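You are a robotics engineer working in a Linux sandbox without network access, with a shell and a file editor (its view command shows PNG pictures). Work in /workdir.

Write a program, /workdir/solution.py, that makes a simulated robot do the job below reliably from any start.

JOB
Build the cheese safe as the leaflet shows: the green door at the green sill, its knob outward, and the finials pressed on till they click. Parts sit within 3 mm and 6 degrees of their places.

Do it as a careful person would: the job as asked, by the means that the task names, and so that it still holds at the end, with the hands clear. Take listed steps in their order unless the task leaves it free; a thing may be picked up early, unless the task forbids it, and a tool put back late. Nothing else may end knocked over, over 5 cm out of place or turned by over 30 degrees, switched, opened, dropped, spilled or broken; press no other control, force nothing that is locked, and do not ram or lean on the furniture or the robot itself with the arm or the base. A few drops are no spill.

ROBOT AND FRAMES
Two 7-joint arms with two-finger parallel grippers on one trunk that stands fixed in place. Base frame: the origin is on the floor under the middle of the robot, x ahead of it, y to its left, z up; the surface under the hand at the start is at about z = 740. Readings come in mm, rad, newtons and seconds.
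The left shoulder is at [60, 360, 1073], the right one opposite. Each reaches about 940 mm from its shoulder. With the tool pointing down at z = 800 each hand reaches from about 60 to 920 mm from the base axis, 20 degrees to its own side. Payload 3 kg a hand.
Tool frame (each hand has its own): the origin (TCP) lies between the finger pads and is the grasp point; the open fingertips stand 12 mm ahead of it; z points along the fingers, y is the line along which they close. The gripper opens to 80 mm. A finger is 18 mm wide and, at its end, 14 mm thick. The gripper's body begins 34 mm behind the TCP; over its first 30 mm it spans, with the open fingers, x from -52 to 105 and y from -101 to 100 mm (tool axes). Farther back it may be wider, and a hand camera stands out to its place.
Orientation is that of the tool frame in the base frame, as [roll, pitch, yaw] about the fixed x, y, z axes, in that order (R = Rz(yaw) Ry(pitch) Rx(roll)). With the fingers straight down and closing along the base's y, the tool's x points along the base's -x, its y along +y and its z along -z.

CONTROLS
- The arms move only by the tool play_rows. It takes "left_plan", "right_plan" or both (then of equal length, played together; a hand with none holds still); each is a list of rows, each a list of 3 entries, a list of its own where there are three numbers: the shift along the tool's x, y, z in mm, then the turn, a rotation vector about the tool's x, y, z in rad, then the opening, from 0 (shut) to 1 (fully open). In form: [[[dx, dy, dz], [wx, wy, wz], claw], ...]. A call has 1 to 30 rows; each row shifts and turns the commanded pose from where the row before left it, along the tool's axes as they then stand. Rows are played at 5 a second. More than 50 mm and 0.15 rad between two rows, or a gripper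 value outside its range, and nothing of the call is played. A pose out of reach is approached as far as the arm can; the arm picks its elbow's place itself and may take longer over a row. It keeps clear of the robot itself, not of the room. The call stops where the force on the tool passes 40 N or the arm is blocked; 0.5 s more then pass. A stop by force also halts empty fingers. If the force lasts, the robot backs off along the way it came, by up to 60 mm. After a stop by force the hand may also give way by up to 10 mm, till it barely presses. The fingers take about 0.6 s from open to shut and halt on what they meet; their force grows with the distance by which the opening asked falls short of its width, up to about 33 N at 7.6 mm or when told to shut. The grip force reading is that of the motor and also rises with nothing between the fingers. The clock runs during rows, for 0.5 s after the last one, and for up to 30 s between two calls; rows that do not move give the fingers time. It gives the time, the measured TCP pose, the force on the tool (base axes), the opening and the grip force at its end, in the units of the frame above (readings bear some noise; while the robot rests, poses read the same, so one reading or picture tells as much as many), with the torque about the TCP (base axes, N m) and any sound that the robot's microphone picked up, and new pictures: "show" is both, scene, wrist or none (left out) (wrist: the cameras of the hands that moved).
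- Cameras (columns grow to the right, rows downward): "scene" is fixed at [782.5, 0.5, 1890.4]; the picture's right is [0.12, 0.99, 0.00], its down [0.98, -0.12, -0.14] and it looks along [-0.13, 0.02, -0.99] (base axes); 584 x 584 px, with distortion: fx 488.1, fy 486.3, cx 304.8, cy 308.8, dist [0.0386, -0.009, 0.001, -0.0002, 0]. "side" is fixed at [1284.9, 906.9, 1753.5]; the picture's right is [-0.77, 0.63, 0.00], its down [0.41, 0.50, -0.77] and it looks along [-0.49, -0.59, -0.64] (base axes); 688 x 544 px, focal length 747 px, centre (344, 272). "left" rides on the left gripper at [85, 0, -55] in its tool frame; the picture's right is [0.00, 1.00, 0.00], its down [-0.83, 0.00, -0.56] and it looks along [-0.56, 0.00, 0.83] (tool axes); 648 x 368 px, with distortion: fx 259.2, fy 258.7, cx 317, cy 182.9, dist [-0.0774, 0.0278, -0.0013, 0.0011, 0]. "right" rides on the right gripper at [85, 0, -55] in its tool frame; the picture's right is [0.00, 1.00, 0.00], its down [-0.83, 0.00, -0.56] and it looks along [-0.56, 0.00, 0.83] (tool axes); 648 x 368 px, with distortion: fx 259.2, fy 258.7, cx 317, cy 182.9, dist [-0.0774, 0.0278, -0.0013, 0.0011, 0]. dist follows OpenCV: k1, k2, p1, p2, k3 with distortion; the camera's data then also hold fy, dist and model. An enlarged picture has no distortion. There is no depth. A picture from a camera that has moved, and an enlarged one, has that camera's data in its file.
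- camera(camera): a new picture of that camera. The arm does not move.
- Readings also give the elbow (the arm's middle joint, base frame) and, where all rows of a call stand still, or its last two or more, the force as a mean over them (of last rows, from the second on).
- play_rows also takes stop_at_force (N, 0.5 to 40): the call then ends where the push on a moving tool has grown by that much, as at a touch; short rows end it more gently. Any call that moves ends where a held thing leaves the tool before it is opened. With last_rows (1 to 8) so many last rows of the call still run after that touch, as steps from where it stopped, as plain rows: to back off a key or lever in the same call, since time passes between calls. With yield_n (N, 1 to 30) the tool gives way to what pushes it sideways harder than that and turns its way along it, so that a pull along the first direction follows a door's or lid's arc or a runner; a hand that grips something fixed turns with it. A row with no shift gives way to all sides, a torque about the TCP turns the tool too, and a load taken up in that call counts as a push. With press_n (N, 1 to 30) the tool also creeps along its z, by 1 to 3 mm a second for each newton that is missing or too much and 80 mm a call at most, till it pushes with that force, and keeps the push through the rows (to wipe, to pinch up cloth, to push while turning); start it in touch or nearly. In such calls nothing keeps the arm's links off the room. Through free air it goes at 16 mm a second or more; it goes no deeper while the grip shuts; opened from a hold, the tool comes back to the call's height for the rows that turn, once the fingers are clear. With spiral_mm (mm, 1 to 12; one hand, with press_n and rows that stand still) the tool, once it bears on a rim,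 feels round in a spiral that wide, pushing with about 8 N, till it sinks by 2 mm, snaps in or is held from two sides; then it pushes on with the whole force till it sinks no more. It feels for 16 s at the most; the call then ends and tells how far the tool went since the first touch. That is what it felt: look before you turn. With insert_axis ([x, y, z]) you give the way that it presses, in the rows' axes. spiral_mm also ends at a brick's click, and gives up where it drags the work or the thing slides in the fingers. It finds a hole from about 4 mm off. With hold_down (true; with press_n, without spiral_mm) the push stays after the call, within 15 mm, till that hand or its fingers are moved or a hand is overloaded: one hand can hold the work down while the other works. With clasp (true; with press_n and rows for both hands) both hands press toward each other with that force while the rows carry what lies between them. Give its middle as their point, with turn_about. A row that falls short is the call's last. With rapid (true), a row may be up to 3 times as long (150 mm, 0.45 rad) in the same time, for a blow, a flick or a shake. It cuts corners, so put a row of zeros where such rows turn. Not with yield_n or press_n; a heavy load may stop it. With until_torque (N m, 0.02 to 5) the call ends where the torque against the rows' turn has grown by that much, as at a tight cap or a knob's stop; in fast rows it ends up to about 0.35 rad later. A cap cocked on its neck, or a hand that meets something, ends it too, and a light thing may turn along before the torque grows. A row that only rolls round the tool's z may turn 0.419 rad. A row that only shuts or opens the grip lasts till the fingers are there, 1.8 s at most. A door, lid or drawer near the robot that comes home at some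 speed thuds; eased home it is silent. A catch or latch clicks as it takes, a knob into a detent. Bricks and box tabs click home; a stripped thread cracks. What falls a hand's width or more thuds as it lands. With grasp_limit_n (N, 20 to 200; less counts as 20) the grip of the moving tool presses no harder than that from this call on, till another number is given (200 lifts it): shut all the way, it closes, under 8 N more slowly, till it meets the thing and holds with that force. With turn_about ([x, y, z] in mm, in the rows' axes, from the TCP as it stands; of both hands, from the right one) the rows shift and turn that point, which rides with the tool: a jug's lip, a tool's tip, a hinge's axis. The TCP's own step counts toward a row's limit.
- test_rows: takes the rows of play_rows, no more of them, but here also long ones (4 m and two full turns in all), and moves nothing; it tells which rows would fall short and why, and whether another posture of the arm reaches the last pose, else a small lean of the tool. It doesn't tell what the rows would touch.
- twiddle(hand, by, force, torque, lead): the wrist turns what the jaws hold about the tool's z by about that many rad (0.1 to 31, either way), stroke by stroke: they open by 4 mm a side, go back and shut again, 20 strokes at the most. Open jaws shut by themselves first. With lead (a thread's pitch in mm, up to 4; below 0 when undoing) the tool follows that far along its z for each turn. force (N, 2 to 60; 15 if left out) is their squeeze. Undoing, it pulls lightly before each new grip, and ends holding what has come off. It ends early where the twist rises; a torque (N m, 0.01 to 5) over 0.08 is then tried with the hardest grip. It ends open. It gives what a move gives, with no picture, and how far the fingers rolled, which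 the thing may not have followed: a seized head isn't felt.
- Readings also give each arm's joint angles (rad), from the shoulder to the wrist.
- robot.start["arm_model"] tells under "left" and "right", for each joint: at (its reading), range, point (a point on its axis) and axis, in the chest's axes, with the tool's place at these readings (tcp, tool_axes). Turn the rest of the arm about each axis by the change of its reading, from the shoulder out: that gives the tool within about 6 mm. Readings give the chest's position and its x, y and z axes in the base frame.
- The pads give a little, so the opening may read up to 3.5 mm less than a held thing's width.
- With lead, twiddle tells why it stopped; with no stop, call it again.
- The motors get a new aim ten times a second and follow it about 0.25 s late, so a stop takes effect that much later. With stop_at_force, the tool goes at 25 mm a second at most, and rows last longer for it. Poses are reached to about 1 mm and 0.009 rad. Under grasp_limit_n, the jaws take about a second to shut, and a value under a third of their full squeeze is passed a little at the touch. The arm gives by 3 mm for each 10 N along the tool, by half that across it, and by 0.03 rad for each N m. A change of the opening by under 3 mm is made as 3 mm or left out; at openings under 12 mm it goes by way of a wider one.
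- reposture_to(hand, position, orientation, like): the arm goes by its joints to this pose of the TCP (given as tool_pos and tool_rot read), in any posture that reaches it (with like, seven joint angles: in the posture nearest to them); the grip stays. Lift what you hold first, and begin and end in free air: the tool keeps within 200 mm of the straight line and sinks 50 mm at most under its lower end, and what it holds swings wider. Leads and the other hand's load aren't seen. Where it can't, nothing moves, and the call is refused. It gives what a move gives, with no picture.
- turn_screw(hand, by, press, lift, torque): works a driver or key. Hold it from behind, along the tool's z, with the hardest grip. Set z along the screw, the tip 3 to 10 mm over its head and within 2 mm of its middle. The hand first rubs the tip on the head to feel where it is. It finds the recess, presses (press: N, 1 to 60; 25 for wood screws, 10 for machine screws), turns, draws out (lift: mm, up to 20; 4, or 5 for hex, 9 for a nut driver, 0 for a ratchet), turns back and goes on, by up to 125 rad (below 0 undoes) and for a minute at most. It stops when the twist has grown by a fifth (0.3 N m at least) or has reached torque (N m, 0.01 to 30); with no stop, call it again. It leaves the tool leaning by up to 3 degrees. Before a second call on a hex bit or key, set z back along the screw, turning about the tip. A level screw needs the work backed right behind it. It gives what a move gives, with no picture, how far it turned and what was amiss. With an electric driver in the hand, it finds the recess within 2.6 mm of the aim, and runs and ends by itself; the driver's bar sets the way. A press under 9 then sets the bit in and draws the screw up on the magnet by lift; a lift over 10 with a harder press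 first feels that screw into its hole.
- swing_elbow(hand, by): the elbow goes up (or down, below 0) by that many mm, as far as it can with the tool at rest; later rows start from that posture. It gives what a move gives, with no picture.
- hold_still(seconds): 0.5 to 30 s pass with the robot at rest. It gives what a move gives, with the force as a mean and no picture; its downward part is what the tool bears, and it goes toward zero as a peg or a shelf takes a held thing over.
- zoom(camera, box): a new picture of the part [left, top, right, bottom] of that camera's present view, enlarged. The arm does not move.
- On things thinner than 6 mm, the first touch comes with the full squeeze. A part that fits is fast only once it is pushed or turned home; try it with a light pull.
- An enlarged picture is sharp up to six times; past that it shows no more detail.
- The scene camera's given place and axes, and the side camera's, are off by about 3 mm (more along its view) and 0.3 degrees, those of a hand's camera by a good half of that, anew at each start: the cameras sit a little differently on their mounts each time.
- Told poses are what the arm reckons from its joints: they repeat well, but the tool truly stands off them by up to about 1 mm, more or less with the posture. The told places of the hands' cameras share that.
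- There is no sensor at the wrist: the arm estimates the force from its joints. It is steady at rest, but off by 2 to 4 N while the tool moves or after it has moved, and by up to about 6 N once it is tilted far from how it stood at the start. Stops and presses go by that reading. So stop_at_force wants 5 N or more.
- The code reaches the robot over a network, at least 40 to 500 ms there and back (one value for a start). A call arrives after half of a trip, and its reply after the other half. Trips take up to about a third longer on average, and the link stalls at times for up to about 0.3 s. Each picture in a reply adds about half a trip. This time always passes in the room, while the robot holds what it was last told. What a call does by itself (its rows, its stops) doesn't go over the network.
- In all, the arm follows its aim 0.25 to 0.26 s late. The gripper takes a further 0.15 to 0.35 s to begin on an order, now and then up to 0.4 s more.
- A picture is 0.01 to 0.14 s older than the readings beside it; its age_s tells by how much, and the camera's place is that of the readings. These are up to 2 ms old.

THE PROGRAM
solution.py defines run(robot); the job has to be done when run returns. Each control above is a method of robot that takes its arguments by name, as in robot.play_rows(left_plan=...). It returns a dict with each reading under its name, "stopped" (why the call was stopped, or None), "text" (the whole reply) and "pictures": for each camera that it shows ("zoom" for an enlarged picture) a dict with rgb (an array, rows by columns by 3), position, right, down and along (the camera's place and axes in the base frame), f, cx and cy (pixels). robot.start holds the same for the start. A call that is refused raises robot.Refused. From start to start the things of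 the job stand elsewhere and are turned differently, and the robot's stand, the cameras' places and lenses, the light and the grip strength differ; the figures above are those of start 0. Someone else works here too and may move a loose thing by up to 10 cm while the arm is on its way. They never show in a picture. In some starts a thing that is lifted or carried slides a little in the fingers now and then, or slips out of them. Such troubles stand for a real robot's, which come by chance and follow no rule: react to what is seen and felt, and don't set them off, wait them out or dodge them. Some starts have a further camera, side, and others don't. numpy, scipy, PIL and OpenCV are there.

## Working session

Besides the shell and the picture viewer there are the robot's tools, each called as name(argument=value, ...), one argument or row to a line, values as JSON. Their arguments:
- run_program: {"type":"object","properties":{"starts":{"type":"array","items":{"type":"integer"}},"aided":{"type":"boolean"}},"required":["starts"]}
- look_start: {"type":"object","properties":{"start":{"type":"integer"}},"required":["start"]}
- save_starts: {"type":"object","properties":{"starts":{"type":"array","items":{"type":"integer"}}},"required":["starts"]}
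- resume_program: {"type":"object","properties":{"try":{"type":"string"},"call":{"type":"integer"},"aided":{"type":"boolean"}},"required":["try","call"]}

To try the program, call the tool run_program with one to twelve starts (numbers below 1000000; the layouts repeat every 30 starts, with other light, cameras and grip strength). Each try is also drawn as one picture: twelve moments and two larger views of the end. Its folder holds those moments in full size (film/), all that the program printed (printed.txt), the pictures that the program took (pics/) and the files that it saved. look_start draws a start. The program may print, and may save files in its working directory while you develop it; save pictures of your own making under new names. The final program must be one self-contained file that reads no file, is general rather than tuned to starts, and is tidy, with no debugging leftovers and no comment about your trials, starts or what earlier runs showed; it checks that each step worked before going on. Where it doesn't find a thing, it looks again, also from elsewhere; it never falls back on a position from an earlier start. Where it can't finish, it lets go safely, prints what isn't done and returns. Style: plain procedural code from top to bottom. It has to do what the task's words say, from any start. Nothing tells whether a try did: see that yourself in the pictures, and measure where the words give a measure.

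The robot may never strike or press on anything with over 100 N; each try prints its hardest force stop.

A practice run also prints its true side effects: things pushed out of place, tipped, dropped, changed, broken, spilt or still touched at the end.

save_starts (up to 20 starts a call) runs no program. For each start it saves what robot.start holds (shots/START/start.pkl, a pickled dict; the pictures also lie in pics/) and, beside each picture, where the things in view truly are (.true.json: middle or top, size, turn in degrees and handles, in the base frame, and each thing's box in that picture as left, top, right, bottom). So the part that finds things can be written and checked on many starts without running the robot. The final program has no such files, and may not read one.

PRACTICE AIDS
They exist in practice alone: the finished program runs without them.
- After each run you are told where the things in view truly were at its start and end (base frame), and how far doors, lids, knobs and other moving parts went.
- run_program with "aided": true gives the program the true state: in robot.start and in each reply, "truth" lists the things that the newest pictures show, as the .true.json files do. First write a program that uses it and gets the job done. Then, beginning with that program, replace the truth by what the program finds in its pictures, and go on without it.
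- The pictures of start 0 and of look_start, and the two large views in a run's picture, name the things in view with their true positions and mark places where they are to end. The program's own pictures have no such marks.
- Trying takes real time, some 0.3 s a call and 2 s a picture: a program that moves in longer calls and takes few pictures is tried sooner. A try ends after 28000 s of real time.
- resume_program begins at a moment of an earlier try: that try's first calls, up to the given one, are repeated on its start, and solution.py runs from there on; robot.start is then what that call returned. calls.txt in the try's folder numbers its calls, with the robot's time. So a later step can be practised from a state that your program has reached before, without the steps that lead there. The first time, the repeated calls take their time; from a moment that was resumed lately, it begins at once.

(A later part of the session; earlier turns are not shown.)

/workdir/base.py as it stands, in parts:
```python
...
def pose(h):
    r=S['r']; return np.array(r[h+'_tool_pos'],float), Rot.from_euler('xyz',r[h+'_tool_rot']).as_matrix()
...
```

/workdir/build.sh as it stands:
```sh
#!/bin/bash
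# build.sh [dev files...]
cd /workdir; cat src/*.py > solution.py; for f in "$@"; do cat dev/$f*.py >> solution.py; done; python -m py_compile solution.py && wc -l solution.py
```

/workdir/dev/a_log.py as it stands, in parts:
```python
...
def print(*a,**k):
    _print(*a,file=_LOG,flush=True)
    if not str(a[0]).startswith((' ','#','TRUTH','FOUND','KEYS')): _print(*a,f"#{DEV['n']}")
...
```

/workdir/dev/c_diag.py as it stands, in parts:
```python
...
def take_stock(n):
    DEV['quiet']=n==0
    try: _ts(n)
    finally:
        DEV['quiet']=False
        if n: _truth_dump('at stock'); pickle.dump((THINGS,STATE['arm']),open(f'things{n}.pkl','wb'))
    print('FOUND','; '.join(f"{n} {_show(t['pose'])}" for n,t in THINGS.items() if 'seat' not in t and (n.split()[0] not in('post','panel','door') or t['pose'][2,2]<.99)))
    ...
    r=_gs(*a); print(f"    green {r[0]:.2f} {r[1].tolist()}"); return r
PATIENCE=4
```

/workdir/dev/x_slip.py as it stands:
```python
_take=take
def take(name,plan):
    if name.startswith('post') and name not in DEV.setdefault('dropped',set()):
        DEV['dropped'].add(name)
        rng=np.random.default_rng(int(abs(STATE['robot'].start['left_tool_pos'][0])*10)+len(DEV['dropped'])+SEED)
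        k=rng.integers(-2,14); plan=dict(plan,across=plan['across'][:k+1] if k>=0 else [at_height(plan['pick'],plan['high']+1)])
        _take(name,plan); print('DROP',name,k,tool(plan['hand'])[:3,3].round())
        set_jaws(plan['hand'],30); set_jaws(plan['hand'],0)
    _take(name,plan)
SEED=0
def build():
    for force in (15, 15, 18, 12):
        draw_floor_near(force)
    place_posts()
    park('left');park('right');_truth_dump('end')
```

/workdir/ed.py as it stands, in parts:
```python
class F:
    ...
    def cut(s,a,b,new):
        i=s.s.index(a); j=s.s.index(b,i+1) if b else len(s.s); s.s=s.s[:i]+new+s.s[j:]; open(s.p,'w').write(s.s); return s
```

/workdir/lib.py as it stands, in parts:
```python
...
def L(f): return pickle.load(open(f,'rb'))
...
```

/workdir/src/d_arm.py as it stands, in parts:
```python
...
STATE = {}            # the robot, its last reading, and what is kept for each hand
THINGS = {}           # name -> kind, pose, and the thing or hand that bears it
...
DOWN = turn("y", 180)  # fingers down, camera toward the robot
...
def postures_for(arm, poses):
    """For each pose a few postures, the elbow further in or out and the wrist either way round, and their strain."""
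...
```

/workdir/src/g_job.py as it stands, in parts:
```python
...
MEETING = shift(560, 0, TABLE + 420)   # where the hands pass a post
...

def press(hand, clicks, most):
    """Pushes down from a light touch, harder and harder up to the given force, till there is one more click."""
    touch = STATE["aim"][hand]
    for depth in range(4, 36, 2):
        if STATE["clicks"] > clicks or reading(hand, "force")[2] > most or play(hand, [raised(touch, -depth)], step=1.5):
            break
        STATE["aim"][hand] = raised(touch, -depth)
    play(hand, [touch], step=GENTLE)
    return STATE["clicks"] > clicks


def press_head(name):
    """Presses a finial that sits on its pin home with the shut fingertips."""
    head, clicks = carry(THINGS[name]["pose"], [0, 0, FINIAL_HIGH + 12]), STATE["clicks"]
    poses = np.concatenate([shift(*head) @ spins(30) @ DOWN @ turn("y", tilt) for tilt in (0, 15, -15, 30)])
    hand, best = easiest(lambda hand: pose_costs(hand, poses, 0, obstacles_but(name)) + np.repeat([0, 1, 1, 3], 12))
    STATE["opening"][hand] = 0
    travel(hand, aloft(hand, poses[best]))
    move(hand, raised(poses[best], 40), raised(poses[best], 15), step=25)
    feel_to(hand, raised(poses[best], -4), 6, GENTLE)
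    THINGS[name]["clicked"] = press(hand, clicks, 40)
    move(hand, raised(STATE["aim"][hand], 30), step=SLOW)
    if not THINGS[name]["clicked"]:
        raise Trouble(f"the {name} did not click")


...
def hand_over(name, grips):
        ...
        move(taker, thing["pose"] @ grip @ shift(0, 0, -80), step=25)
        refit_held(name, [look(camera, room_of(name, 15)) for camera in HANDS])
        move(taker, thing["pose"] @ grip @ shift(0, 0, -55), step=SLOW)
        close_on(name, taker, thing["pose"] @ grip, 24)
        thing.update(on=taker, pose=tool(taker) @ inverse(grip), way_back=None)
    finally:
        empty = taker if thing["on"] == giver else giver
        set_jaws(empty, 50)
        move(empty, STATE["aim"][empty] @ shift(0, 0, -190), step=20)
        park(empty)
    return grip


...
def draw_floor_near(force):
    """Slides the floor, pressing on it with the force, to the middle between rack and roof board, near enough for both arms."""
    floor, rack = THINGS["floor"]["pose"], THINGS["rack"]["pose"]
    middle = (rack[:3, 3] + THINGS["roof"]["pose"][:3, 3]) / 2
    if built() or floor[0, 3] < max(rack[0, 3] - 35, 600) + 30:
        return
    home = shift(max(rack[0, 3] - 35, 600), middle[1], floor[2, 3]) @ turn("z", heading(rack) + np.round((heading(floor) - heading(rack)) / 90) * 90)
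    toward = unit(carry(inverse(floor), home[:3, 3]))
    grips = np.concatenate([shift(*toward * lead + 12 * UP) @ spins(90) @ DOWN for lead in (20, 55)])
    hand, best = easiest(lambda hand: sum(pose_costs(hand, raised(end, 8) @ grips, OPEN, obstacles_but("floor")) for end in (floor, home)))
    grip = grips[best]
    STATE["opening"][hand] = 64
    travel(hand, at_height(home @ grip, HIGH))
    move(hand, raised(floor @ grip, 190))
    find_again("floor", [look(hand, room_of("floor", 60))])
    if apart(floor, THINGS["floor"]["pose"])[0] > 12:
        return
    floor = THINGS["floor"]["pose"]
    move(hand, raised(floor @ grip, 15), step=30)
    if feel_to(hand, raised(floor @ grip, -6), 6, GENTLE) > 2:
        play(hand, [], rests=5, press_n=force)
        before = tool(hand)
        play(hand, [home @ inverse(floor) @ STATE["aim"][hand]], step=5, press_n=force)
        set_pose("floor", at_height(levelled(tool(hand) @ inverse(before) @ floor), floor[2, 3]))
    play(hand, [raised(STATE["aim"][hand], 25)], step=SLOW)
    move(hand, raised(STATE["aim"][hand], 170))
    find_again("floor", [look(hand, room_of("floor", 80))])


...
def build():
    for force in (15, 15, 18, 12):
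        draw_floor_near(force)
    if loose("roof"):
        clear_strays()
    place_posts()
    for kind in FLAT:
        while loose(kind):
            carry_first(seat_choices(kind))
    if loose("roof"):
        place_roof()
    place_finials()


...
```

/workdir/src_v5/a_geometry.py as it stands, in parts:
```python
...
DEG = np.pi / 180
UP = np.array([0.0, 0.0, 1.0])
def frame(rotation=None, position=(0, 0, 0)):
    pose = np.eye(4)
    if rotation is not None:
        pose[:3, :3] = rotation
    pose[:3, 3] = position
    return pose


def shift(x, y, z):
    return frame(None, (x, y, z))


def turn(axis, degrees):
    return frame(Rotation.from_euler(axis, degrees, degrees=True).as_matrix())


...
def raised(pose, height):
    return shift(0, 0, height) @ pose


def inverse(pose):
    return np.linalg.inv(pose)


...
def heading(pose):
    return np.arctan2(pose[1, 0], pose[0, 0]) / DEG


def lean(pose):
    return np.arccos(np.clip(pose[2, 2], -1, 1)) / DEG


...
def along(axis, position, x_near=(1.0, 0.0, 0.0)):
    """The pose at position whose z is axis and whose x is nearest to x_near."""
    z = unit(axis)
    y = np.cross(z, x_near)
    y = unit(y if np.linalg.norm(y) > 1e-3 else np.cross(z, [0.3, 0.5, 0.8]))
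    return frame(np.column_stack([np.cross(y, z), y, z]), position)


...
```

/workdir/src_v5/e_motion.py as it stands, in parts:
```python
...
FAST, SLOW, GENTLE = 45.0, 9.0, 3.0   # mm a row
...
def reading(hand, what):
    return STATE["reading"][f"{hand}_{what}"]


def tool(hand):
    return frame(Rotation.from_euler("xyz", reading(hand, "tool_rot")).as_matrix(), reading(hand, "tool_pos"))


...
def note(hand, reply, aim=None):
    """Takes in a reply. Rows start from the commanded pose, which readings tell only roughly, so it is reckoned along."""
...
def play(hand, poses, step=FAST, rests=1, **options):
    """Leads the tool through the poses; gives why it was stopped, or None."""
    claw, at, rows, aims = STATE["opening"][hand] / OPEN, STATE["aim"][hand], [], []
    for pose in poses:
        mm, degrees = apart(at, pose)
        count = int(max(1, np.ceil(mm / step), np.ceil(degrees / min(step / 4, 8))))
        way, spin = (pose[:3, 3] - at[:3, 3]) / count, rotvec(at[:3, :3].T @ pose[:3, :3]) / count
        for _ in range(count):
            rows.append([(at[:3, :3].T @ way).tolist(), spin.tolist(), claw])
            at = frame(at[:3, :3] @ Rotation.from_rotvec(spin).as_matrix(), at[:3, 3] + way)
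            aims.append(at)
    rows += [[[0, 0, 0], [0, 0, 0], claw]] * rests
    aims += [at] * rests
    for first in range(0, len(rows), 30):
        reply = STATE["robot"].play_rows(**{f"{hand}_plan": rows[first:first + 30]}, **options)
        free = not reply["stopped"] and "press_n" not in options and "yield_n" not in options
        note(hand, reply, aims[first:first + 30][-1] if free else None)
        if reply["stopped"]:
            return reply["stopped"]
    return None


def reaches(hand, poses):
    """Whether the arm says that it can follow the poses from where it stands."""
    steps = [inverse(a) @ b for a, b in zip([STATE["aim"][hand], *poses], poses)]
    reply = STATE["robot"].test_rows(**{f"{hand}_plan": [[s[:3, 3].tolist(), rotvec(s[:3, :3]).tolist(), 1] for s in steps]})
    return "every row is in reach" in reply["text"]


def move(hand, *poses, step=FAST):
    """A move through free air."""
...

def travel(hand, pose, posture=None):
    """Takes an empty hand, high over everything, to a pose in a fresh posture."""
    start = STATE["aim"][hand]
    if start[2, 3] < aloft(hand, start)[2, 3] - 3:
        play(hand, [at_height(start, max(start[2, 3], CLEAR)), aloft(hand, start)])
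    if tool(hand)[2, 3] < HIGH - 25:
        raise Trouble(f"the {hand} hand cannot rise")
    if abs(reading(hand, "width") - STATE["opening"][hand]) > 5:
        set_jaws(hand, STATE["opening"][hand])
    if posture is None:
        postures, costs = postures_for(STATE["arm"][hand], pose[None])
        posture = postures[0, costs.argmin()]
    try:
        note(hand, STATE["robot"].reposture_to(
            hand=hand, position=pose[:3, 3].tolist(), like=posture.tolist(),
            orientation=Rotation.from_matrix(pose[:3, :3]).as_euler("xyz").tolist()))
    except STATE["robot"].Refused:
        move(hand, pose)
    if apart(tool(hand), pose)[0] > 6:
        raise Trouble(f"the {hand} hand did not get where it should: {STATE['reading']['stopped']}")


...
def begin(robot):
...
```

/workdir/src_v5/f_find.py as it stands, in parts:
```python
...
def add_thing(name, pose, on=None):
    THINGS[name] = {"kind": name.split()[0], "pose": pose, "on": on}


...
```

```bash
cd /workdir && python - <<'EOF'
from lib import *
C=L('runs/027_start2/calls.pkl')
for i in list(range(21,27))+list(range(32,37)):
    n,k,r=C[i]
    if n=='play_rows': print(i+1,len(k['right_plan']),np.sum([x[0] for x in k['right_plan']],0).round(1),{a:b for a,b in k.items() if 'plan' not in a},r['right_tool_pos'],r['right_force'],r['right_torque'],r['time'])
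print(C[24][2]['text'][:900])
C=L('runs/027_start1/calls.pkl')
for i,(n,k,r) in enumerate(C):
    if 80<i<90 or 143<i<160:
        h='right'
        print(i,n,k.get('hand'),np.round(k['like'],2) if 'like' in k else '',r.get('right_tool_pos'),r.get('right_tool_rot'),r.get('right_joint angles'))
EOF
head -12 runs/027_start2/calls.txt | cut -c1-200
```

```text
22 7 [  2.3  -0.8 174.9] {} [733.2, 21.2, 790.5] [-0.2, -0.1, -1.7] [0.11, -0.02, 0.03] 55.2
23 8 [ 1.2 -0.2 20.5] {'stop_at_force': 6} [735.2, 21.4, 776.1] [-0.2, -0.1, -0.2] [0.04, 0.05, 0.02] 57.5
24 5 [0 0 0] {'press_n': 15} [736.4, 22.7, 776.1] [-3.2, -1.2, 15.4] [-0.07, 0.13, 0.0] 59.3
25 26 [-119.6  -11.9   -0.2] {'press_n': 15} [657.9, 28.6, 776.1] [-0.3, 1.0, -0.9] [-0.15, -0.16, -0.01] 63.9
26 4 [  0.2   0.  -25. ] {} [657.5, 29.4, 801.0] [0.3, 1.3, -0.4] [-0.2, -0.01, -0.11] 65.5
27 5 [ 1.4e+00  1.0e-01 -1.7e+02] {} [656.4, 28.5, 971.4] [0.6, 0.5, -0.5] [-0.06, -0.01, 0.13] 67.3
33 7 [  2.    0.7 174.9] {} [675.0, 28.6, 791.3] [0.6, 0.2, -0.3] [-0.13, -0.1, 0.1] 79.9
34 9 [ 0.2  0.1 21.1] {'stop_at_force': 6} [674.8, 29.2, 775.9] [-1.5, -1.2, 4.0] [0.04, -0.09, -0.13] 82.5
35 5 [0 0 0] {'press_n': 15} [676.0, 30.1, 776.0] [-0.6, -1.0, 0.4] [0.08, -0.1, -0.15] 83.8
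36 13 [59.5  2.5  0. ] {'press_n': 15} [622.3, 33.1, 776.2] [-0.6, -0.1, 0.2] [0.05, -0.01, 0.01] 87.3
37 4 [ -0.2  -0.  -25. ] {} [622.7, 33.0, 801.0] [0.3, 0.1, -0.4] [0.0, 0.04, -0.11] 88.9
time: 63.9
left_tool_pos: [369.7, 620.0, 1160.0]
left_tool_rot: [3.14, 0.52, 1.918]
left_force: [-0.9, -2.7, -1.1]
left_torque: [0.17, -0.16, 0.07]
left_width: 80.1
left_grasp_force: 0.0
left_joint angles: [-0.925, -0.333, 0.009, 2.201, 0.435, 1.573, -2.206]
left_elbow: [45.1, 339.0, 1398.9]
right_tool_pos: [657.9, 28.6, 776.1]
right_tool_rot: [-3.142, -0.008, 0.016]
right_force: [-0.3, 1.0, -0.9]
right_torque: [-0.15, -0.16, -0.01]
right_width: 63.9
right_grasp_force: 0.1
right_joint angles: [0.389, 0.922, 0.23, 1.473, -0.271, 0.771, -2.433]
right_elbow: [331.0, -228.1, 1200.0]
right joints allow a turn about the tool's z of: [5.061, -1.396]
chest position: [-0.1, 0.0, 1073.1]
chest axes: [[1.0, 0.0, 0.0], [0.0, 1.0, 0.0], [0.0, 0.0, 1.0]]
stops so far: 1, the hardest at 40 N
stopped in row 19 (right hand): the force on the tool passed its limit at 40 N (the readings are from after the 
81 play_rows None  [798.6, -22.4, 1000.4] [3.14, -0.353, 0.506] [0.028, 0.836, 0.595, 1.236, -0.52, 0.853, -2.986]
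82 play_rows None  [797.3, -22.3, 1000.1] [3.14, -0.351, 0.497] [0.03, 0.833, 0.592, 1.243, -0.522, 0.852, -2.974]
83 play_rows None  [714.2, -60.4, 1159.4] [3.14, -0.351, 0.497] [-0.199, 0.398, 0.756, 1.532, -0.316, 0.972, -3.035]
84 play_rows None  [714.5, -60.3, 1159.1] [3.14, -0.351, 0.497] [-0.199, 0.398, 0.756, 1.532, -0.316, 0.972, -3.035]
85 play_rows None  [594.4, -13.9, 1161.5] [-2.972, -0.883, 1.585] [-0.642, 1.723, 2.035, 1.782, -1.08, 1.335, -3.643]
86 play_rows None  [593.5, -13.3, 1162.0] [-2.972, -0.883, 1.585] [-0.642, 1.721, 2.035, 1.784, -1.08, 1.335, -3.639]
87 play_rows None  [797.1, -20.6, 1000.1] [-3.135, -0.352, 0.491] [-0.272, 1.236, 1.351, 1.183, -1.306, 1.175, -2.742]
88 play_rows None  [795.9, -20.7, 881.0] [-3.133, -0.352, 0.489] [-0.271, 1.377, 1.255, 1.22, -1.421, 1.025, -2.691]
89 play_rows None  [794.6, -20.3, 762.4] [-3.133, -0.352, 0.489] [-0.183, 1.508, 1.093, 1.108, -1.438, 0.85, -2.697]
144 play_rows None  [793.9, -22.6, 1000.1] [-3.136, -0.351, 0.494] [0.017, 0.822, 0.602, 1.264, -0.522, 0.845, -2.969]
145 play_rows None  [792.7, -21.0, 1000.6] [-3.136, -0.351, 0.496] [0.021, 0.82, 0.602, 1.265, -0.522, 0.845, -2.965]
146 play_rows None  [710.4, -59.6, 1160.3] [-3.136, -0.351, 0.496] [-0.213, 0.387, 0.771, 1.546, -0.309, 0.969, -3.033]
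147 play_rows None  [710.6, -59.6, 1159.8] [-3.138, -0.351, 0.496] [-0.213, 0.389, 0.77, 1.548, -0.311, 0.969, -3.033]
148 play_rows None  [560.6, -1.6, 1160.7] [-3.124, -1.297, 1.539] [-0.873, 1.723, 1.789, 2.155, -1.075, 0.611, -3.643]
149 play_rows None  [560.7, -1.4, 1160.3] [-3.122, -1.295, 1.536] [-0.873, 1.721, 1.787, 2.155, -1.075, 0.611, -3.643]
150 reposture_to left [ 0.06 -0.03  0.03  1.35  0.63  1.74  0.21] [560.2, -1.5, 1160.4] [-3.12, -1.297, 1.536] [-0.873, 1.721, 1.787, 2.155, -1.075, 0.609, -3.641]
151 play_rows None  [560.3, -1.4, 1160.4] [-3.122, -1.297, 1.536] [-0.873, 1.721, 1.787, 2.155, -1.075, 0.609, -3.641]
152 zoom None  None None None
153 zoom None  None None None
154 play_rows None  [560.3, -1.4, 1160.4] [-3.122, -1.297, 1.536] [-0.873, 1.721, 1.787, 2.155, -1.075, 0.609, -3.641]
155 play_rows None  [560.3, -1.4, 1160.4] [-3.122, -1.297, 1.536] [-0.873, 1.721, 1.787, 2.155, -1.075, 0.609, -3.641]
156 play_rows None  [560.3, -1.4, 1160.4] [-3.12, -1.297, 1.534] [-0.873, 1.721, 1.787, 2.155, -1.075, 0.609, -3.641]
157 play_rows None  [560.3, -1.4, 1160.4] [-3.12, -1.297, 1.534] [-0.873, 1.721, 1.787, 2.155, -1.075, 0.609, -3.641]
158 play_rows None  [558.5, -27.3, 1168.8] [-3.112, -1.29, 1.519] [-0.937, 1.728, 1.812, 2.19, -1.049, 0.648, -3.644]
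159 play_rows None  [557.7, -44.2, 1174.3] [-3.082, -1.29, 1.479] [-0.977, 1.737, 1.827, 2.21, -1.03, 0.668, -3.643]
1 0.2 s zoom
2 0.7 s zoom
3 2.5 s play_rows
4 5.5 s reposture_to
5 7.1 s play_rows
6 8.6 s reposture_to
7 8.8 s camera
8 13.8 s reposture_to
9 14.1 s camera
10 17.0 s reposture_to
11 21.4 s reposture_to
12 21.7 s camera
```

```bash
cd /workdir && sed -n '84,90p' runs/027_start1/calls.txt; cat > dev/y_exp.py <<'EOF'
def _run(robot):
    begin(robot)
    hand='right'; STATE['opening'][hand]=0
    add_thing('floor',shift(650,-120,764))
    home=tool(hand); q0=np.array(reading(hand,'joint angles')); print('q0',q0)
    offers = np.array([MEETING @ turn("z", yaw) @ turn("x", tip) @ turn("z", side) @ DOWN for yaw in (0, -30, 30) for tip in (30,45,60,75,90) for side in (-90, 90)])
    labels=[(yaw,tip,side) for yaw in (0, -30, 30) for tip in (30,45,60,75,90) for side in (-90, 90)]
    P,C=postures_for(STATE['arm'][hand],offers)
    def rp(pose,q):
        try:
            note(hand,STATE['robot'].reposture_to(hand=hand,position=pose[:3,3].tolist(),like=list(q),orientation=Rotation.from_matrix(pose[:3,:3]).as_euler('xyz').tolist())); return True
        except robot.Refused: return False
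    for l,o,p,c in zip(labels,offers,P,C):
        if not np.isfinite(c.min()): print(l,'inf'); continue
        q=p[c.argmin()]; ok=rp(o,q.tolist())
        print(l,round(c.min(),1),q.round(1).tolist(),ok,np.round(reading(hand,'joint angles'),1).tolist() if ok else '', reaches(hand,[o@shift(0,0,-190)]) if ok else '')
        if ok and not rp(home,q0.tolist()): print('no way home')
EOF
./build.sh a y
```

```text
84 184.3 s play_rows
85 187.9 s play_rows
86 191.4 s play_rows
87 192.4 s play_rows
88 195.4 s play_rows
89 196.2 s play_rows
90 199.1 s play_rows
1985 solution.py
```

resume_program(
  try="027_start1",
  call=87,
)

```text
start 1: the program ran to its end; ended at 323 s after 59 calls; force stops 0; side effects: cs post2 is still touched; picture: runs/028_start1/film.png
truly, at the start (base frame, mm): cheese safe floor middle [650.0, -121.0, 752.0], turned 96.0 degrees; grooved post middle [775.0, -295.0, 844.0], turned 90.0 degrees; grooved post middle [705.0, -295.0, 844.0], turned 180.0 degrees; grooved post middle [635.0, -295.0, 844.0], turned 90.0 degrees; grooved post middle [565.0, -295.0, 844.0], turned 0.0 degrees; gauze door middle [781.0, -435.0, 821.0], turned 90.0 degrees; gauze panel middle [705.0, -435.0, 821.0], turned 90.0 degrees; gauze panel middle [635.0, -435.0, 821.0], turned 90.0 degrees; gauze panel middle [565.0, -435.0, 821.0], turned 90.0 degrees; cheese safe roof middle [642.0, 141.0, 789.0], turned 92.0 degrees; wooden finial middle [793.0, 56.0, 768.0], turned 92.0 degrees; wooden finial middle [791.0, 116.0, 768.0], turned 92.0 degrees; wooden finial middle [789.0, 176.0, 768.0], turned 92.0 degrees; wooden finial middle [787.0, 236.0, 768.0], turned 92.0 degrees; leaflet middle [396.0, 208.0, 873.0], turned 91.0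 degrees; roof board middle [672.0, 142.0, 751.0], turned 92.0 degrees
truly, at the end (base frame, mm): cheese safe floor middle [650.0, -121.0, 752.0], turned 96.0 degrees; grooved post middle [775.0, -295.0, 844.0], turned 90.0 degrees; grooved post middle [705.0, -295.0, 844.0], turned 180.0 degrees; grooved post middle [769.0, -31.0, 1151.0], turned 29.0 degrees; grooved post middle [565.0, -295.0, 844.0], turned 0.0 degrees; gauze door middle [781.0, -435.0, 821.0], turned 90.0 degrees; gauze panel middle [705.0, -435.0, 821.0], turned 90.0 degrees; gauze panel middle [635.0, -435.0, 821.0], turned 90.0 degrees; gauze panel middle [565.0, -435.0, 821.0], turned 90.0 degrees; cheese safe roof middle [642.0, 141.0, 789.0], turned 92.0 degrees; wooden finial middle [793.0, 56.0, 768.0], turned 92.0 degrees; wooden finial middle [791.0, 116.0, 768.0], turned 92.0 degrees; wooden finial middle [789.0, 176.0, 768.0], turned 92.0 degrees; wooden finial middle [787.0, 236.0, 768.0], turned 92.0 degrees
(0, 45, 90) 0.1 [0.2, -0.0, 0.2, 2.0, 0.9, 0.9, -1.6] True [0.1, -0.0, 0.3, 2.0, 0.9, 0.9, -1.6] True #6
(0, 60, -90) 0.2 [0.2, -0.0, 0.2, 2.1, 1.2, 1.0, 1.3] False   #8
(0, 60, 90) 0.2 [0.2, -0.0, 0.2, 2.1, 1.2, 1.0, -1.8] True [0.1, -0.0, 0.3, 2.1, 1.2, 1.0, -1.8] True #10
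(0, 75, -90) 0.2 [0.2, 0.0, 0.2, 2.1, 1.5, 1.1, 1.1] False   #12
(0, 75, 90) 0.2 [0.2, 0.0, 0.2, 2.1, 1.5, 1.1, -2.1] True [0.1, 0.0, 0.3, 2.1, 1.5, 1.1, -2.1] True #14
solution.py:1966: UserWarning: Gimbal lock detected. Setting third angle to zero since it is not possible to uniquely determine all angles.
  try: _run(_Robot(robot))
(0, 90, -90) 0.3 [0.1, 0.1, 0.2, 2.2, 1.8, 1.3, 0.9] False   #16
(0, 90, 90) 0.3 [0.2, 0.1, 0.2, 2.2, 1.8, 1.3, -2.3] True [0.1, 0.1, 0.3, 2.2, 1.8, 1.3, -2.3] True #18
(-30, 30, -90) inf #19
(-30, 30, 90) 0.0 [0.3, -0.1, 0.3, 2.1, 0.4, 0.7, -0.7] True [0.2, -0.1, 0.4, 2.1, 0.4, 0.7, -0.7] True #21
(-30, 45, -90) inf #22
(-30, 45, 90) 0.1 [0.4, -0.1, 0.2, 2.2, 0.8, 0.4, -1.1] True [0.4, -0.1, 0.2, 2.2, 0.8, 0.4, -1.1] True #24
(-30, 60, -90) 0.4 [0.4, -0.1, 0.3, 2.2, 1.5, 0.4, 1.4] False   #26
(-30, 60, 90) 0.2 [0.4, -0.1, 0.2, 2.2, 1.5, 0.4, -1.7] True [0.4, -0.1, 0.2, 2.2, 1.5, 0.4, -1.7] True #28
(-30, 75, -90) 0.5 [0.3, -0.1, 0.3, 2.2, 2.1, 0.5, 0.9] False   #30
(-30, 75, 90) 0.5 [0.3, -0.1, 0.3, 2.2, 2.1, 0.5, -2.2] True [0.3, -0.1, 0.3, 2.2, 2.1, 0.5, -2.2] True #32
(-30, 90, -90) 0.7 [0.3, -0.1, 0.2, 2.3, 2.4, 0.8, 0.6] False   #34
(-30, 90, 90) 0.7 [0.3, -0.1, 0.2, 2.3, 2.4, 0.8, -2.5] True [0.3, -0.1, 0.3, 2.3, 2.4, 0.8, -2.5] True #36
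(30, 30, -90) 0.1 [0.8, 0.2, -0.4, 1.7, 0.6, 1.4, 1.3] True [0.8, 0.2, -0.4, 1.7, 0.6, 1.4, 1.4] True #39
(30, 30, 90) 0.0 [0.2, 0.2, 0.3, 1.7, 0.5, 1.3, -1.7] True [0.2, 0.2, 0.3, 1.7, 0.5, 1.3, -1.7] True #42
(30, 45, -90) 0.1 [0.2, 0.2, 0.3, 1.7, 0.7, 1.4, 1.3] False   #44
(30, 45, 90) 0.1 [0.2, 0.2, 0.3, 1.7, 0.7, 1.4, -1.9] True [0.1, 0.2, 0.3, 1.7, 0.7, 1.4, -1.9] True #46
(30, 60, -90) 0.1 [0.1, 0.2, 0.3, 1.7, 1.0, 1.5, 1.2] False   #48
(30, 60, 90) 0.1 [0.1, 0.2, 0.3, 1.7, 1.0, 1.5, -2.0] True [0.1, 0.2, 0.3, 1.7, 1.0, 1.5, -2.0] True #50
(30, 75, -90) 0.2 [0.0, 0.3, 0.3, 1.7, 1.2, 1.6, 1.1] False   #52
(30, 75, 90) 0.2 [0.1, 0.3, 0.3, 1.7, 1.2, 1.6, -2.1] True [0.1, 0.3, 0.3, 1.7, 1.2, 1.6, -2.1] True #54
(30, 90, -90) 0.2 [-0.0, 0.4, 0.3, 1.8, 1.3, 1.7, 1.0] False   #56
(30, 90, 90) 0.2 [0.0, 0.4, 0.3, 1.8, 1.4, 1.7, -2.1] True [-0.0, 0.4, 0.3, 1.8, 1.3, 1.7, -2.1] True #58
calls 59 sim 323.4 real 317 #59
```

```bash
cd /workdir && rm dev/y_exp.py && cat > e1.py <<'EOF'
from ed import F
g=F('src/e_motion.py')
g('''def travel(hand, pose, posture=None):
    """Takes an empty hand, high over everything, to a pose in a fresh posture."""''','''def reposture(hand, pose, posture):
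    """Goes by the joints to the pose, in about that posture; tells whether the arm found a way."""
    try:
        note(hand, STATE["robot"].reposture_to(hand=hand, position=pose[:3, 3].tolist(), orientation=euler(pose), like=[float(q) for q in posture]))
    except STATE["robot"].Refused:
        return False
    return True


def travel(hand, pose, posture=None):
    """Takes a hand, high over everything, to a pose in a fresh posture; if need be, with its fingers down on the way."""''')
g('''    try:
        note(hand, STATE["robot"].reposture_to(
            hand=hand, position=pose[:3, 3].tolist(), like=posture.tolist(),
            orientation=Rotation.from_matrix(pose[:3, :3]).as_euler("xyz").tolist()))
    except STATE["robot"].Refused:
        move(hand, pose)
''','''    if not reposture(hand, pose, posture):
        here, there = (along(-UP, end[:3, 3], np.cross(UP, end[:3, 1])) for end in (tool(hand), pose))
        for stop, like in ((here, reading(hand, "joint angles")), (there, posture), (pose, posture)):
            if not reposture(hand, stop, like):
                play(hand, [stop])
''')
g=F('src/a_geometry.py')
g('''def lean(pose):''','''def euler(pose):
    rest = turn("z", -heading(pose)) @ pose
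    return [float(np.arctan2(-rest[1, 2], rest[1, 1])), float(np.arctan2(-rest[2, 0], rest[0, 0])), float(heading(pose) * DEG)]


def lean(pose):''')
g=F('src/g_job.py')
g.cut('def press(hand, clicks, most):','def press_head','''def bear_down(hand, force, clicks=np.inf):
    """Pushes down from a light touch, harder and harder, up to the force or till more than so many clicks were heard."""
    touch = STATE["aim"][hand]
    for depth in range(2, 36, 2):
        if STATE["clicks"] > clicks or reading(hand, "force")[2] > force or play(hand, [raised(touch, -depth)], step=1.5):
            break
        STATE["aim"][hand] = raised(touch, -depth)


def press(hand, clicks, force):
    """Presses a finial, eases off again, and tells whether it has clicked."""
    touch = STATE["aim"][hand]
    bear_down(hand, force, clicks)
    play(hand, [touch], step=GENTLE)
    return STATE["clicks"] > clicks


''')
g('''        play(hand, [], rests=5, press_n=force)
        before = tool(hand)
        play(hand, [home @ inverse(floor) @ STATE["aim"][hand]], step=5, press_n=force)
''','''        bear_down(hand, force)
        before = tool(hand)
        play(hand, [home @ inverse(floor) @ STATE["aim"][hand]], step=6)
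''')
g('''    play(hand, [raised(STATE["aim"][hand], 25)], step=SLOW)
    move(hand, raised(STATE["aim"][hand], 170))''','''    play(hand, [raised(STATE["aim"][hand], 35)], step=SLOW)
    move(hand, raised(STATE["aim"][hand], 160))''')
g('for force in (15, 15, 18, 12):','for force in (12, 16, 20, 16):')
g('''        move(empty, STATE["aim"][empty] @ shift(0, 0, -190), step=20)''','''        play(empty, [STATE["aim"][empty] @ shift(0, 0, -190)], 20)''')
g=F('src/e_motion.py')
g('''    free = not reply["stopped"] and "press_n" not in options and "yield_n" not in options
        note(hand, reply, aims[first:first + 30][-1] if free else None)''','''    note(hand, reply, None if reply["stopped"] else aims[first:first + 30][-1])''')
g=F('dev/c_diag.py')
g("pickle.dump((THINGS,STATE['arm'])","pickle.dump(({k:{a:b for a,b in t.items() if a!='way_back'} for k,t in THINGS.items()},STATE['arm'])")
EOF
python e1.py; grep -n "press_n\|yield_n" src/*.py; python - <<'EOF'
from lib import *
for R in list(Rotation.random(5).as_matrix())+[(turn('z',33)@turn('y',90)@turn('x',20))[:3,:3],(turn('z',33)@turn('y',-90)@turn('x',120))[:3,:3]]:
    print(np.abs(Rotation.from_euler('xyz',euler(frame(R))).as_matrix()-R).max().round(9),end=' ')
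e=DOWN@turn('y',-40); print(along(-UP,e[:3,3],np.cross(UP,e[:3,1])).round(2))
EOF
sed -n '/DROP post 2/,$p' runs/027_start4/log.txt | grep -v "fit[0-9]* post\*\|fit_post" | cut -c1-200 | head -40; grep -c REFUSED runs/027_start7/log.txt; grep "plan\|postH" runs/027_start7/log.txt | cut -c1-170
```

```text
0.0 0.0 0.0 0.0 0.0 0.0 0.0 [[-1.  0. -0.  0.]
 [ 0.  1. -0.  0.]
 [ 0. -0. -1.  0.]
 [ 0.  0.  0.  1.]]
DROP post 2 4 [ 503. -154. 1111.]
      true#32 post [501, -154, 854] 27 t1
    #32 r [502.7, -154.2, 1110.8] F[0.1, 0.9, 0.5] w29.7 {} | heard: thud
      true#33 post [503, -154, 854] 27
Taking stock again: the post 2 slipped out of the fingers
    fit3 floor* [11, 12, 13, 14, 15, 16] s0.44 d[-0.0, -0.2, -0.1] r[-0.0, 0.0, -0.0] -> [529.0, -60.7, 763.9] y3.6 l0.0
    fit4 comb* [11, 12, 13, 14, 15, 16] s0.40 d[0.2, 0.1, 0.9] r[-0.0, -0.0, -0.0] -> [570.8, -344.1, 740.9] y-0.1 l0.0
    fit5 comb* [11, 12, 13, 14, 15, 16] s0.47 d[-0.3, 0.1, -1.3] r[0.0, 0.0, 0.1] -> [568.6, 202.4, 738.7] y1.7 l0.0
TRUTH at stock floor [528, -60, 752] 94; post [675, -245, 844] 90; post [605, -245, 844] 180; post [503, -154, 854] 27; post [465, -245, 844] 0; door [681, -385, 821] 90; panel [605, -385, 821] 90; pa
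FOUND floor [529.0, -60.7, 764.0] y3.6 l0.0; roof [540.2, 201.6, 762.0] y1.5 l0.0; rack [570.8, -344.1, 740.0] y-0.1 l0.0; board [568.6, 202.4, 740.0] y1.7 l0.0; leaflet [301.6, 265.4, 740.0] y2.2 l0.
#77 t209 plan post 2: right c0.6 to set_in [614.0, -136.0] h135 tilt 0/0 yaw 29/94 q[0.2, -0.2, 0.2, 2.3, 0.0, 1.0, -0.1] w24
    fit16 post [31] s0.54 d[-0.3, -0.9, -0.8] r[-0.0, -0.0, -1.1] -> [503.1, -154.5, 775.1] y27.6 l0.0
    fit17 postH [32] s0.73 d[-0.1, 0.6, 1.1] r[-0.0, 0.1, 0.2] -> [613.2, -137.0, 974.4] y93.3 l0.3
    fit18 floor [32] s0.54 d[-0.2, -1.0, 1.3] r[0.0, -0.0, -0.2] -> [528.9, -61.8, 765.3] y3.5 l0.0
    fit19 postH [33] s0.82 d[0.1, 0.2, 0.0] r[0.0, 0.0, -0.1] -> [613.7, -136.4, 825.4] y93.5 l0.1
    fit20 floor [33] s0.43 d[-0.8, 0.5, -1.0] r[0.0, -0.0, 0.3] -> [528.0, -61.3, 764.3] y3.8 l0.0
    #90 r [614.2, -135.6, 909.3] F[-1.1, 0.5, 0.7] w23.8 {'stop_at_force': 8} | stopped in row 4 (right hand): TOUCH
      true#93 post [614, -135, 911] 94
    fit21 postH [34] s0.78 d[0.1, -0.2, 0.1] r[-0.1, 0.1, -0.0] -> [613.2, -135.5, 832.0] y94.0 l0.1
    fit22 floor [34] s0.46 d[0.5, -0.2, -0.1] r[0.0, -0.0, -0.2] -> [528.6, -61.5, 764.2] y3.5 l0.0
    #95 r [614.1, -136.2, 898.7] F[0.5, 0.7, 2.9] w23.8 {'stop_at_force': 8} | stopped in row 8 (right hand): TOUCH
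#101 t260 plan post 3: right c1.7 to set_in [444.0, 13.0] h135 tilt 15/15 yaw -0/94 q[0.1, -0.1, 0.1, 2.3, -0.1, 0.7, 0.3] w24
    fit24 post [36] s0.58 d[-0.1, -0.1, 0.2] r[-0.0, 0.0, -1.2] -> [604.5, -245.4, 765.8] y178.8 l0.0
DROP post 3 -2 [ 605. -246. 1111.]
    #110 r [605.0, -245.7, 1111.2] F[1.3, -0.5, -1.1] w30.0 {} | heard: thud
Taking stock again: the post 3 slipped out of the fingers
    fit25 comb* [37, 38, 39, 40, 41, 42] s0.45 d[0.3, 0.6, -0.5] r[-0.0, -0.0, 0.2] -> [528.9, -60.8, 763.7] y3.7 l0.0
    fit26 comb* [37, 38, 39, 40, 41, 42] s0.38 d[-0.3, 0.5, 0.4] r[-0.0, -0.0, -0.0] -> [570.5, -343.7, 740.4] y-0.1 l0.0
    fit27 comb* [37, 38, 39, 40, 41, 42] s0.45 d[-0.2, 0.2, -1.4] r[0.0, 0.0, -0.0] -> [568.4, 202.6, 738.6] y1.6 l0.0
TRUTH at stock floor [528, -60, 752] 94; post [675, -245, 844] 90; post [605, -245, 844] 179; post [613, -135, 842] 94; post [465, -245, 844] 0; door [681, -385, 821] 90; panel [605, -385, 821] 90; pa
calls 151 sim 378.9 real 457
3
#24 t70 plan post 1: left c1.1 to set_in [495.0, -179.0] h135 tilt 15/15 yaw -179/176 q[1.2, 0.3, -0.2, 1.7, -0.2, 1.0, -2.0] w24
#78 t194 plan post 1: left c0.7 to pass_and_set_in [438.0, -296.0] h135 tilt 11/11 yaw -179/-179 q[1.2, 0.3, -0.2, 1.7, -0.1, 1.1, -2.0] w24
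    fit17 postH [32, 33] s0.60 d[-1.2, 0.6, 0.7] r[0.9, -0.4, -0.1] -> [608.1, -84.4, 1064.4] y119.8 l45.2
    fit18 postH [34, 35] s0.62 d[-1.0, -0.5, 2.7] r[-0.2, 0.1, -0.2] -> [568.0, -13.2, 1142.5] y120.0 l45.1
    fit19 postH [36] s0.59 d[-2.0, 0.6, 3.9] r[-0.1, 0.6, -0.2] -> [666.8, -28.7, 950.3] y177.0 l0.5
    fit21 postH [37] s0.58 d[-0.9, 0.1, 0.9] r[0.1, 0.4, -0.1] -> [665.9, -29.1, 822.3] y176.4 l0.5
#131 t303 plan post 2: right c0.9 to set_in [495.0, -179.0] h135 tilt 0/0 yaw -179/86 q[0.1, -0.2, 0.1, 2.3, 0.0, 1.0, -3.0] w24
#187 t439 plan post 2: right c5.7 to pass_and_set_in [418.0, -213.0] h35 tilt 15/15 yaw 51/51 q[0.2, -0.4, 0.2, 2.4, -0.1, 1.3, -0.5] w24
    fit39 postH [61, 62] s0.57 d[-0.8, -0.1, 0.8] r[-0.9, 0.2, -0.3] -> [570.5, -17.9, 1129.6] y118.9 l44.7
    fit40 postH [63] s0.57 d[0.3, 1.6, 0.3] r[-0.1, -0.9, -0.1] -> [492.5, -180.2, 953.6] y-3.7 l0.8
    fit42 postH [64] s0.56 d[-0.7, 0.3, 0.9] r[0.0, 0.5, -0.3] -> [494.0, -179.8, 824.1] y-3.4 l0.6
#226 t524 plan post 3: right c0.7 to set_in [505.0, -22.0] h135 tilt 0/0 yaw 1/86 q[0.1, 0.0, 0.1, 2.1, -0.0, 1.1, 0.1] w24
#281 t654 plan post 4: right c0.3 to set_in [655.0, -189.0] h135 tilt 0/0 yaw 90/87 q[0.1, 0.2, 0.1, 1.8, -0.0, 1.1, -1.5] w24
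#334 t775 plan post 3: right c9.1 to pass_and_set_in [655.0, -203.0] h124 tilt 0/0 yaw 132/132 q[0.1, 0.2, 0.1, 1.8, -0.0, 1.1, -2.0] w24
    fit74 postH [109, 110] s0.63 d[0.8, -0.4, 0.2] r[0.4, -1.7, 0.1] -> [560.9, 1.8, 1283.4] y-90.3 l178.3
    fit75 postH [111, 112] s0.61 d[-0.4, 0.4, -0.2] r[0.1, -0.2, 0.0] -> [563.6, 6.6, 1135.3] y-119.6 l15.2
    fit76 postH [113] s0.71 d[-0.8, -0.1, -0.1] r[0.2, -1.3, -0.1] -> [505.6, -17.8, 954.5] y-93.5 l0.9
    fit78 postH [114] s0.79 d[-0.2, 0.5, -0.5] r[0.1, 0.0, 0.1] -> [505.4, -20.0, 823.9] y-93.5 l0.2
#385 t881 plan post 4: right c4.9 to pass_and_set_in [785.0, -242.0] h35 tilt 0/0 yaw 1/1 q[0.1, 0.3, 0.1, 1.6, -0.0, 1.2, 0.2] w24
    fit82 postH [117, 118] s0.57 d[-0.6, -0.6, 0.1] r[-0.0, 0.3, -0.0] -> [566.6, -10.1, 1127.2] y120.1 l30.1
    fit83 postH [119] s0.78 d[-1.9, 2.1, 2.4] r[0.0, -0.2, 0.2] -> [656.0, -190.2, 949.6] y86.2 l0.3
    fit85 postH [120] s0.82 d[-0.5, 0.1, 0.5] r[0.1, 0.2, 0.1] -> [656.7, -191.6, 824.6] y86.1 l0.3
```

```bash
cd /workdir && sed -i 's/^PATIENCE=4/PATIENCE=6/' dev/c_diag.py && sed -i 's/(15, 15, 18, 12)/(12, 16, 20, 16)/' dev/x_slip.py && ./build.sh a c x
```

```text
2056 solution.py
```

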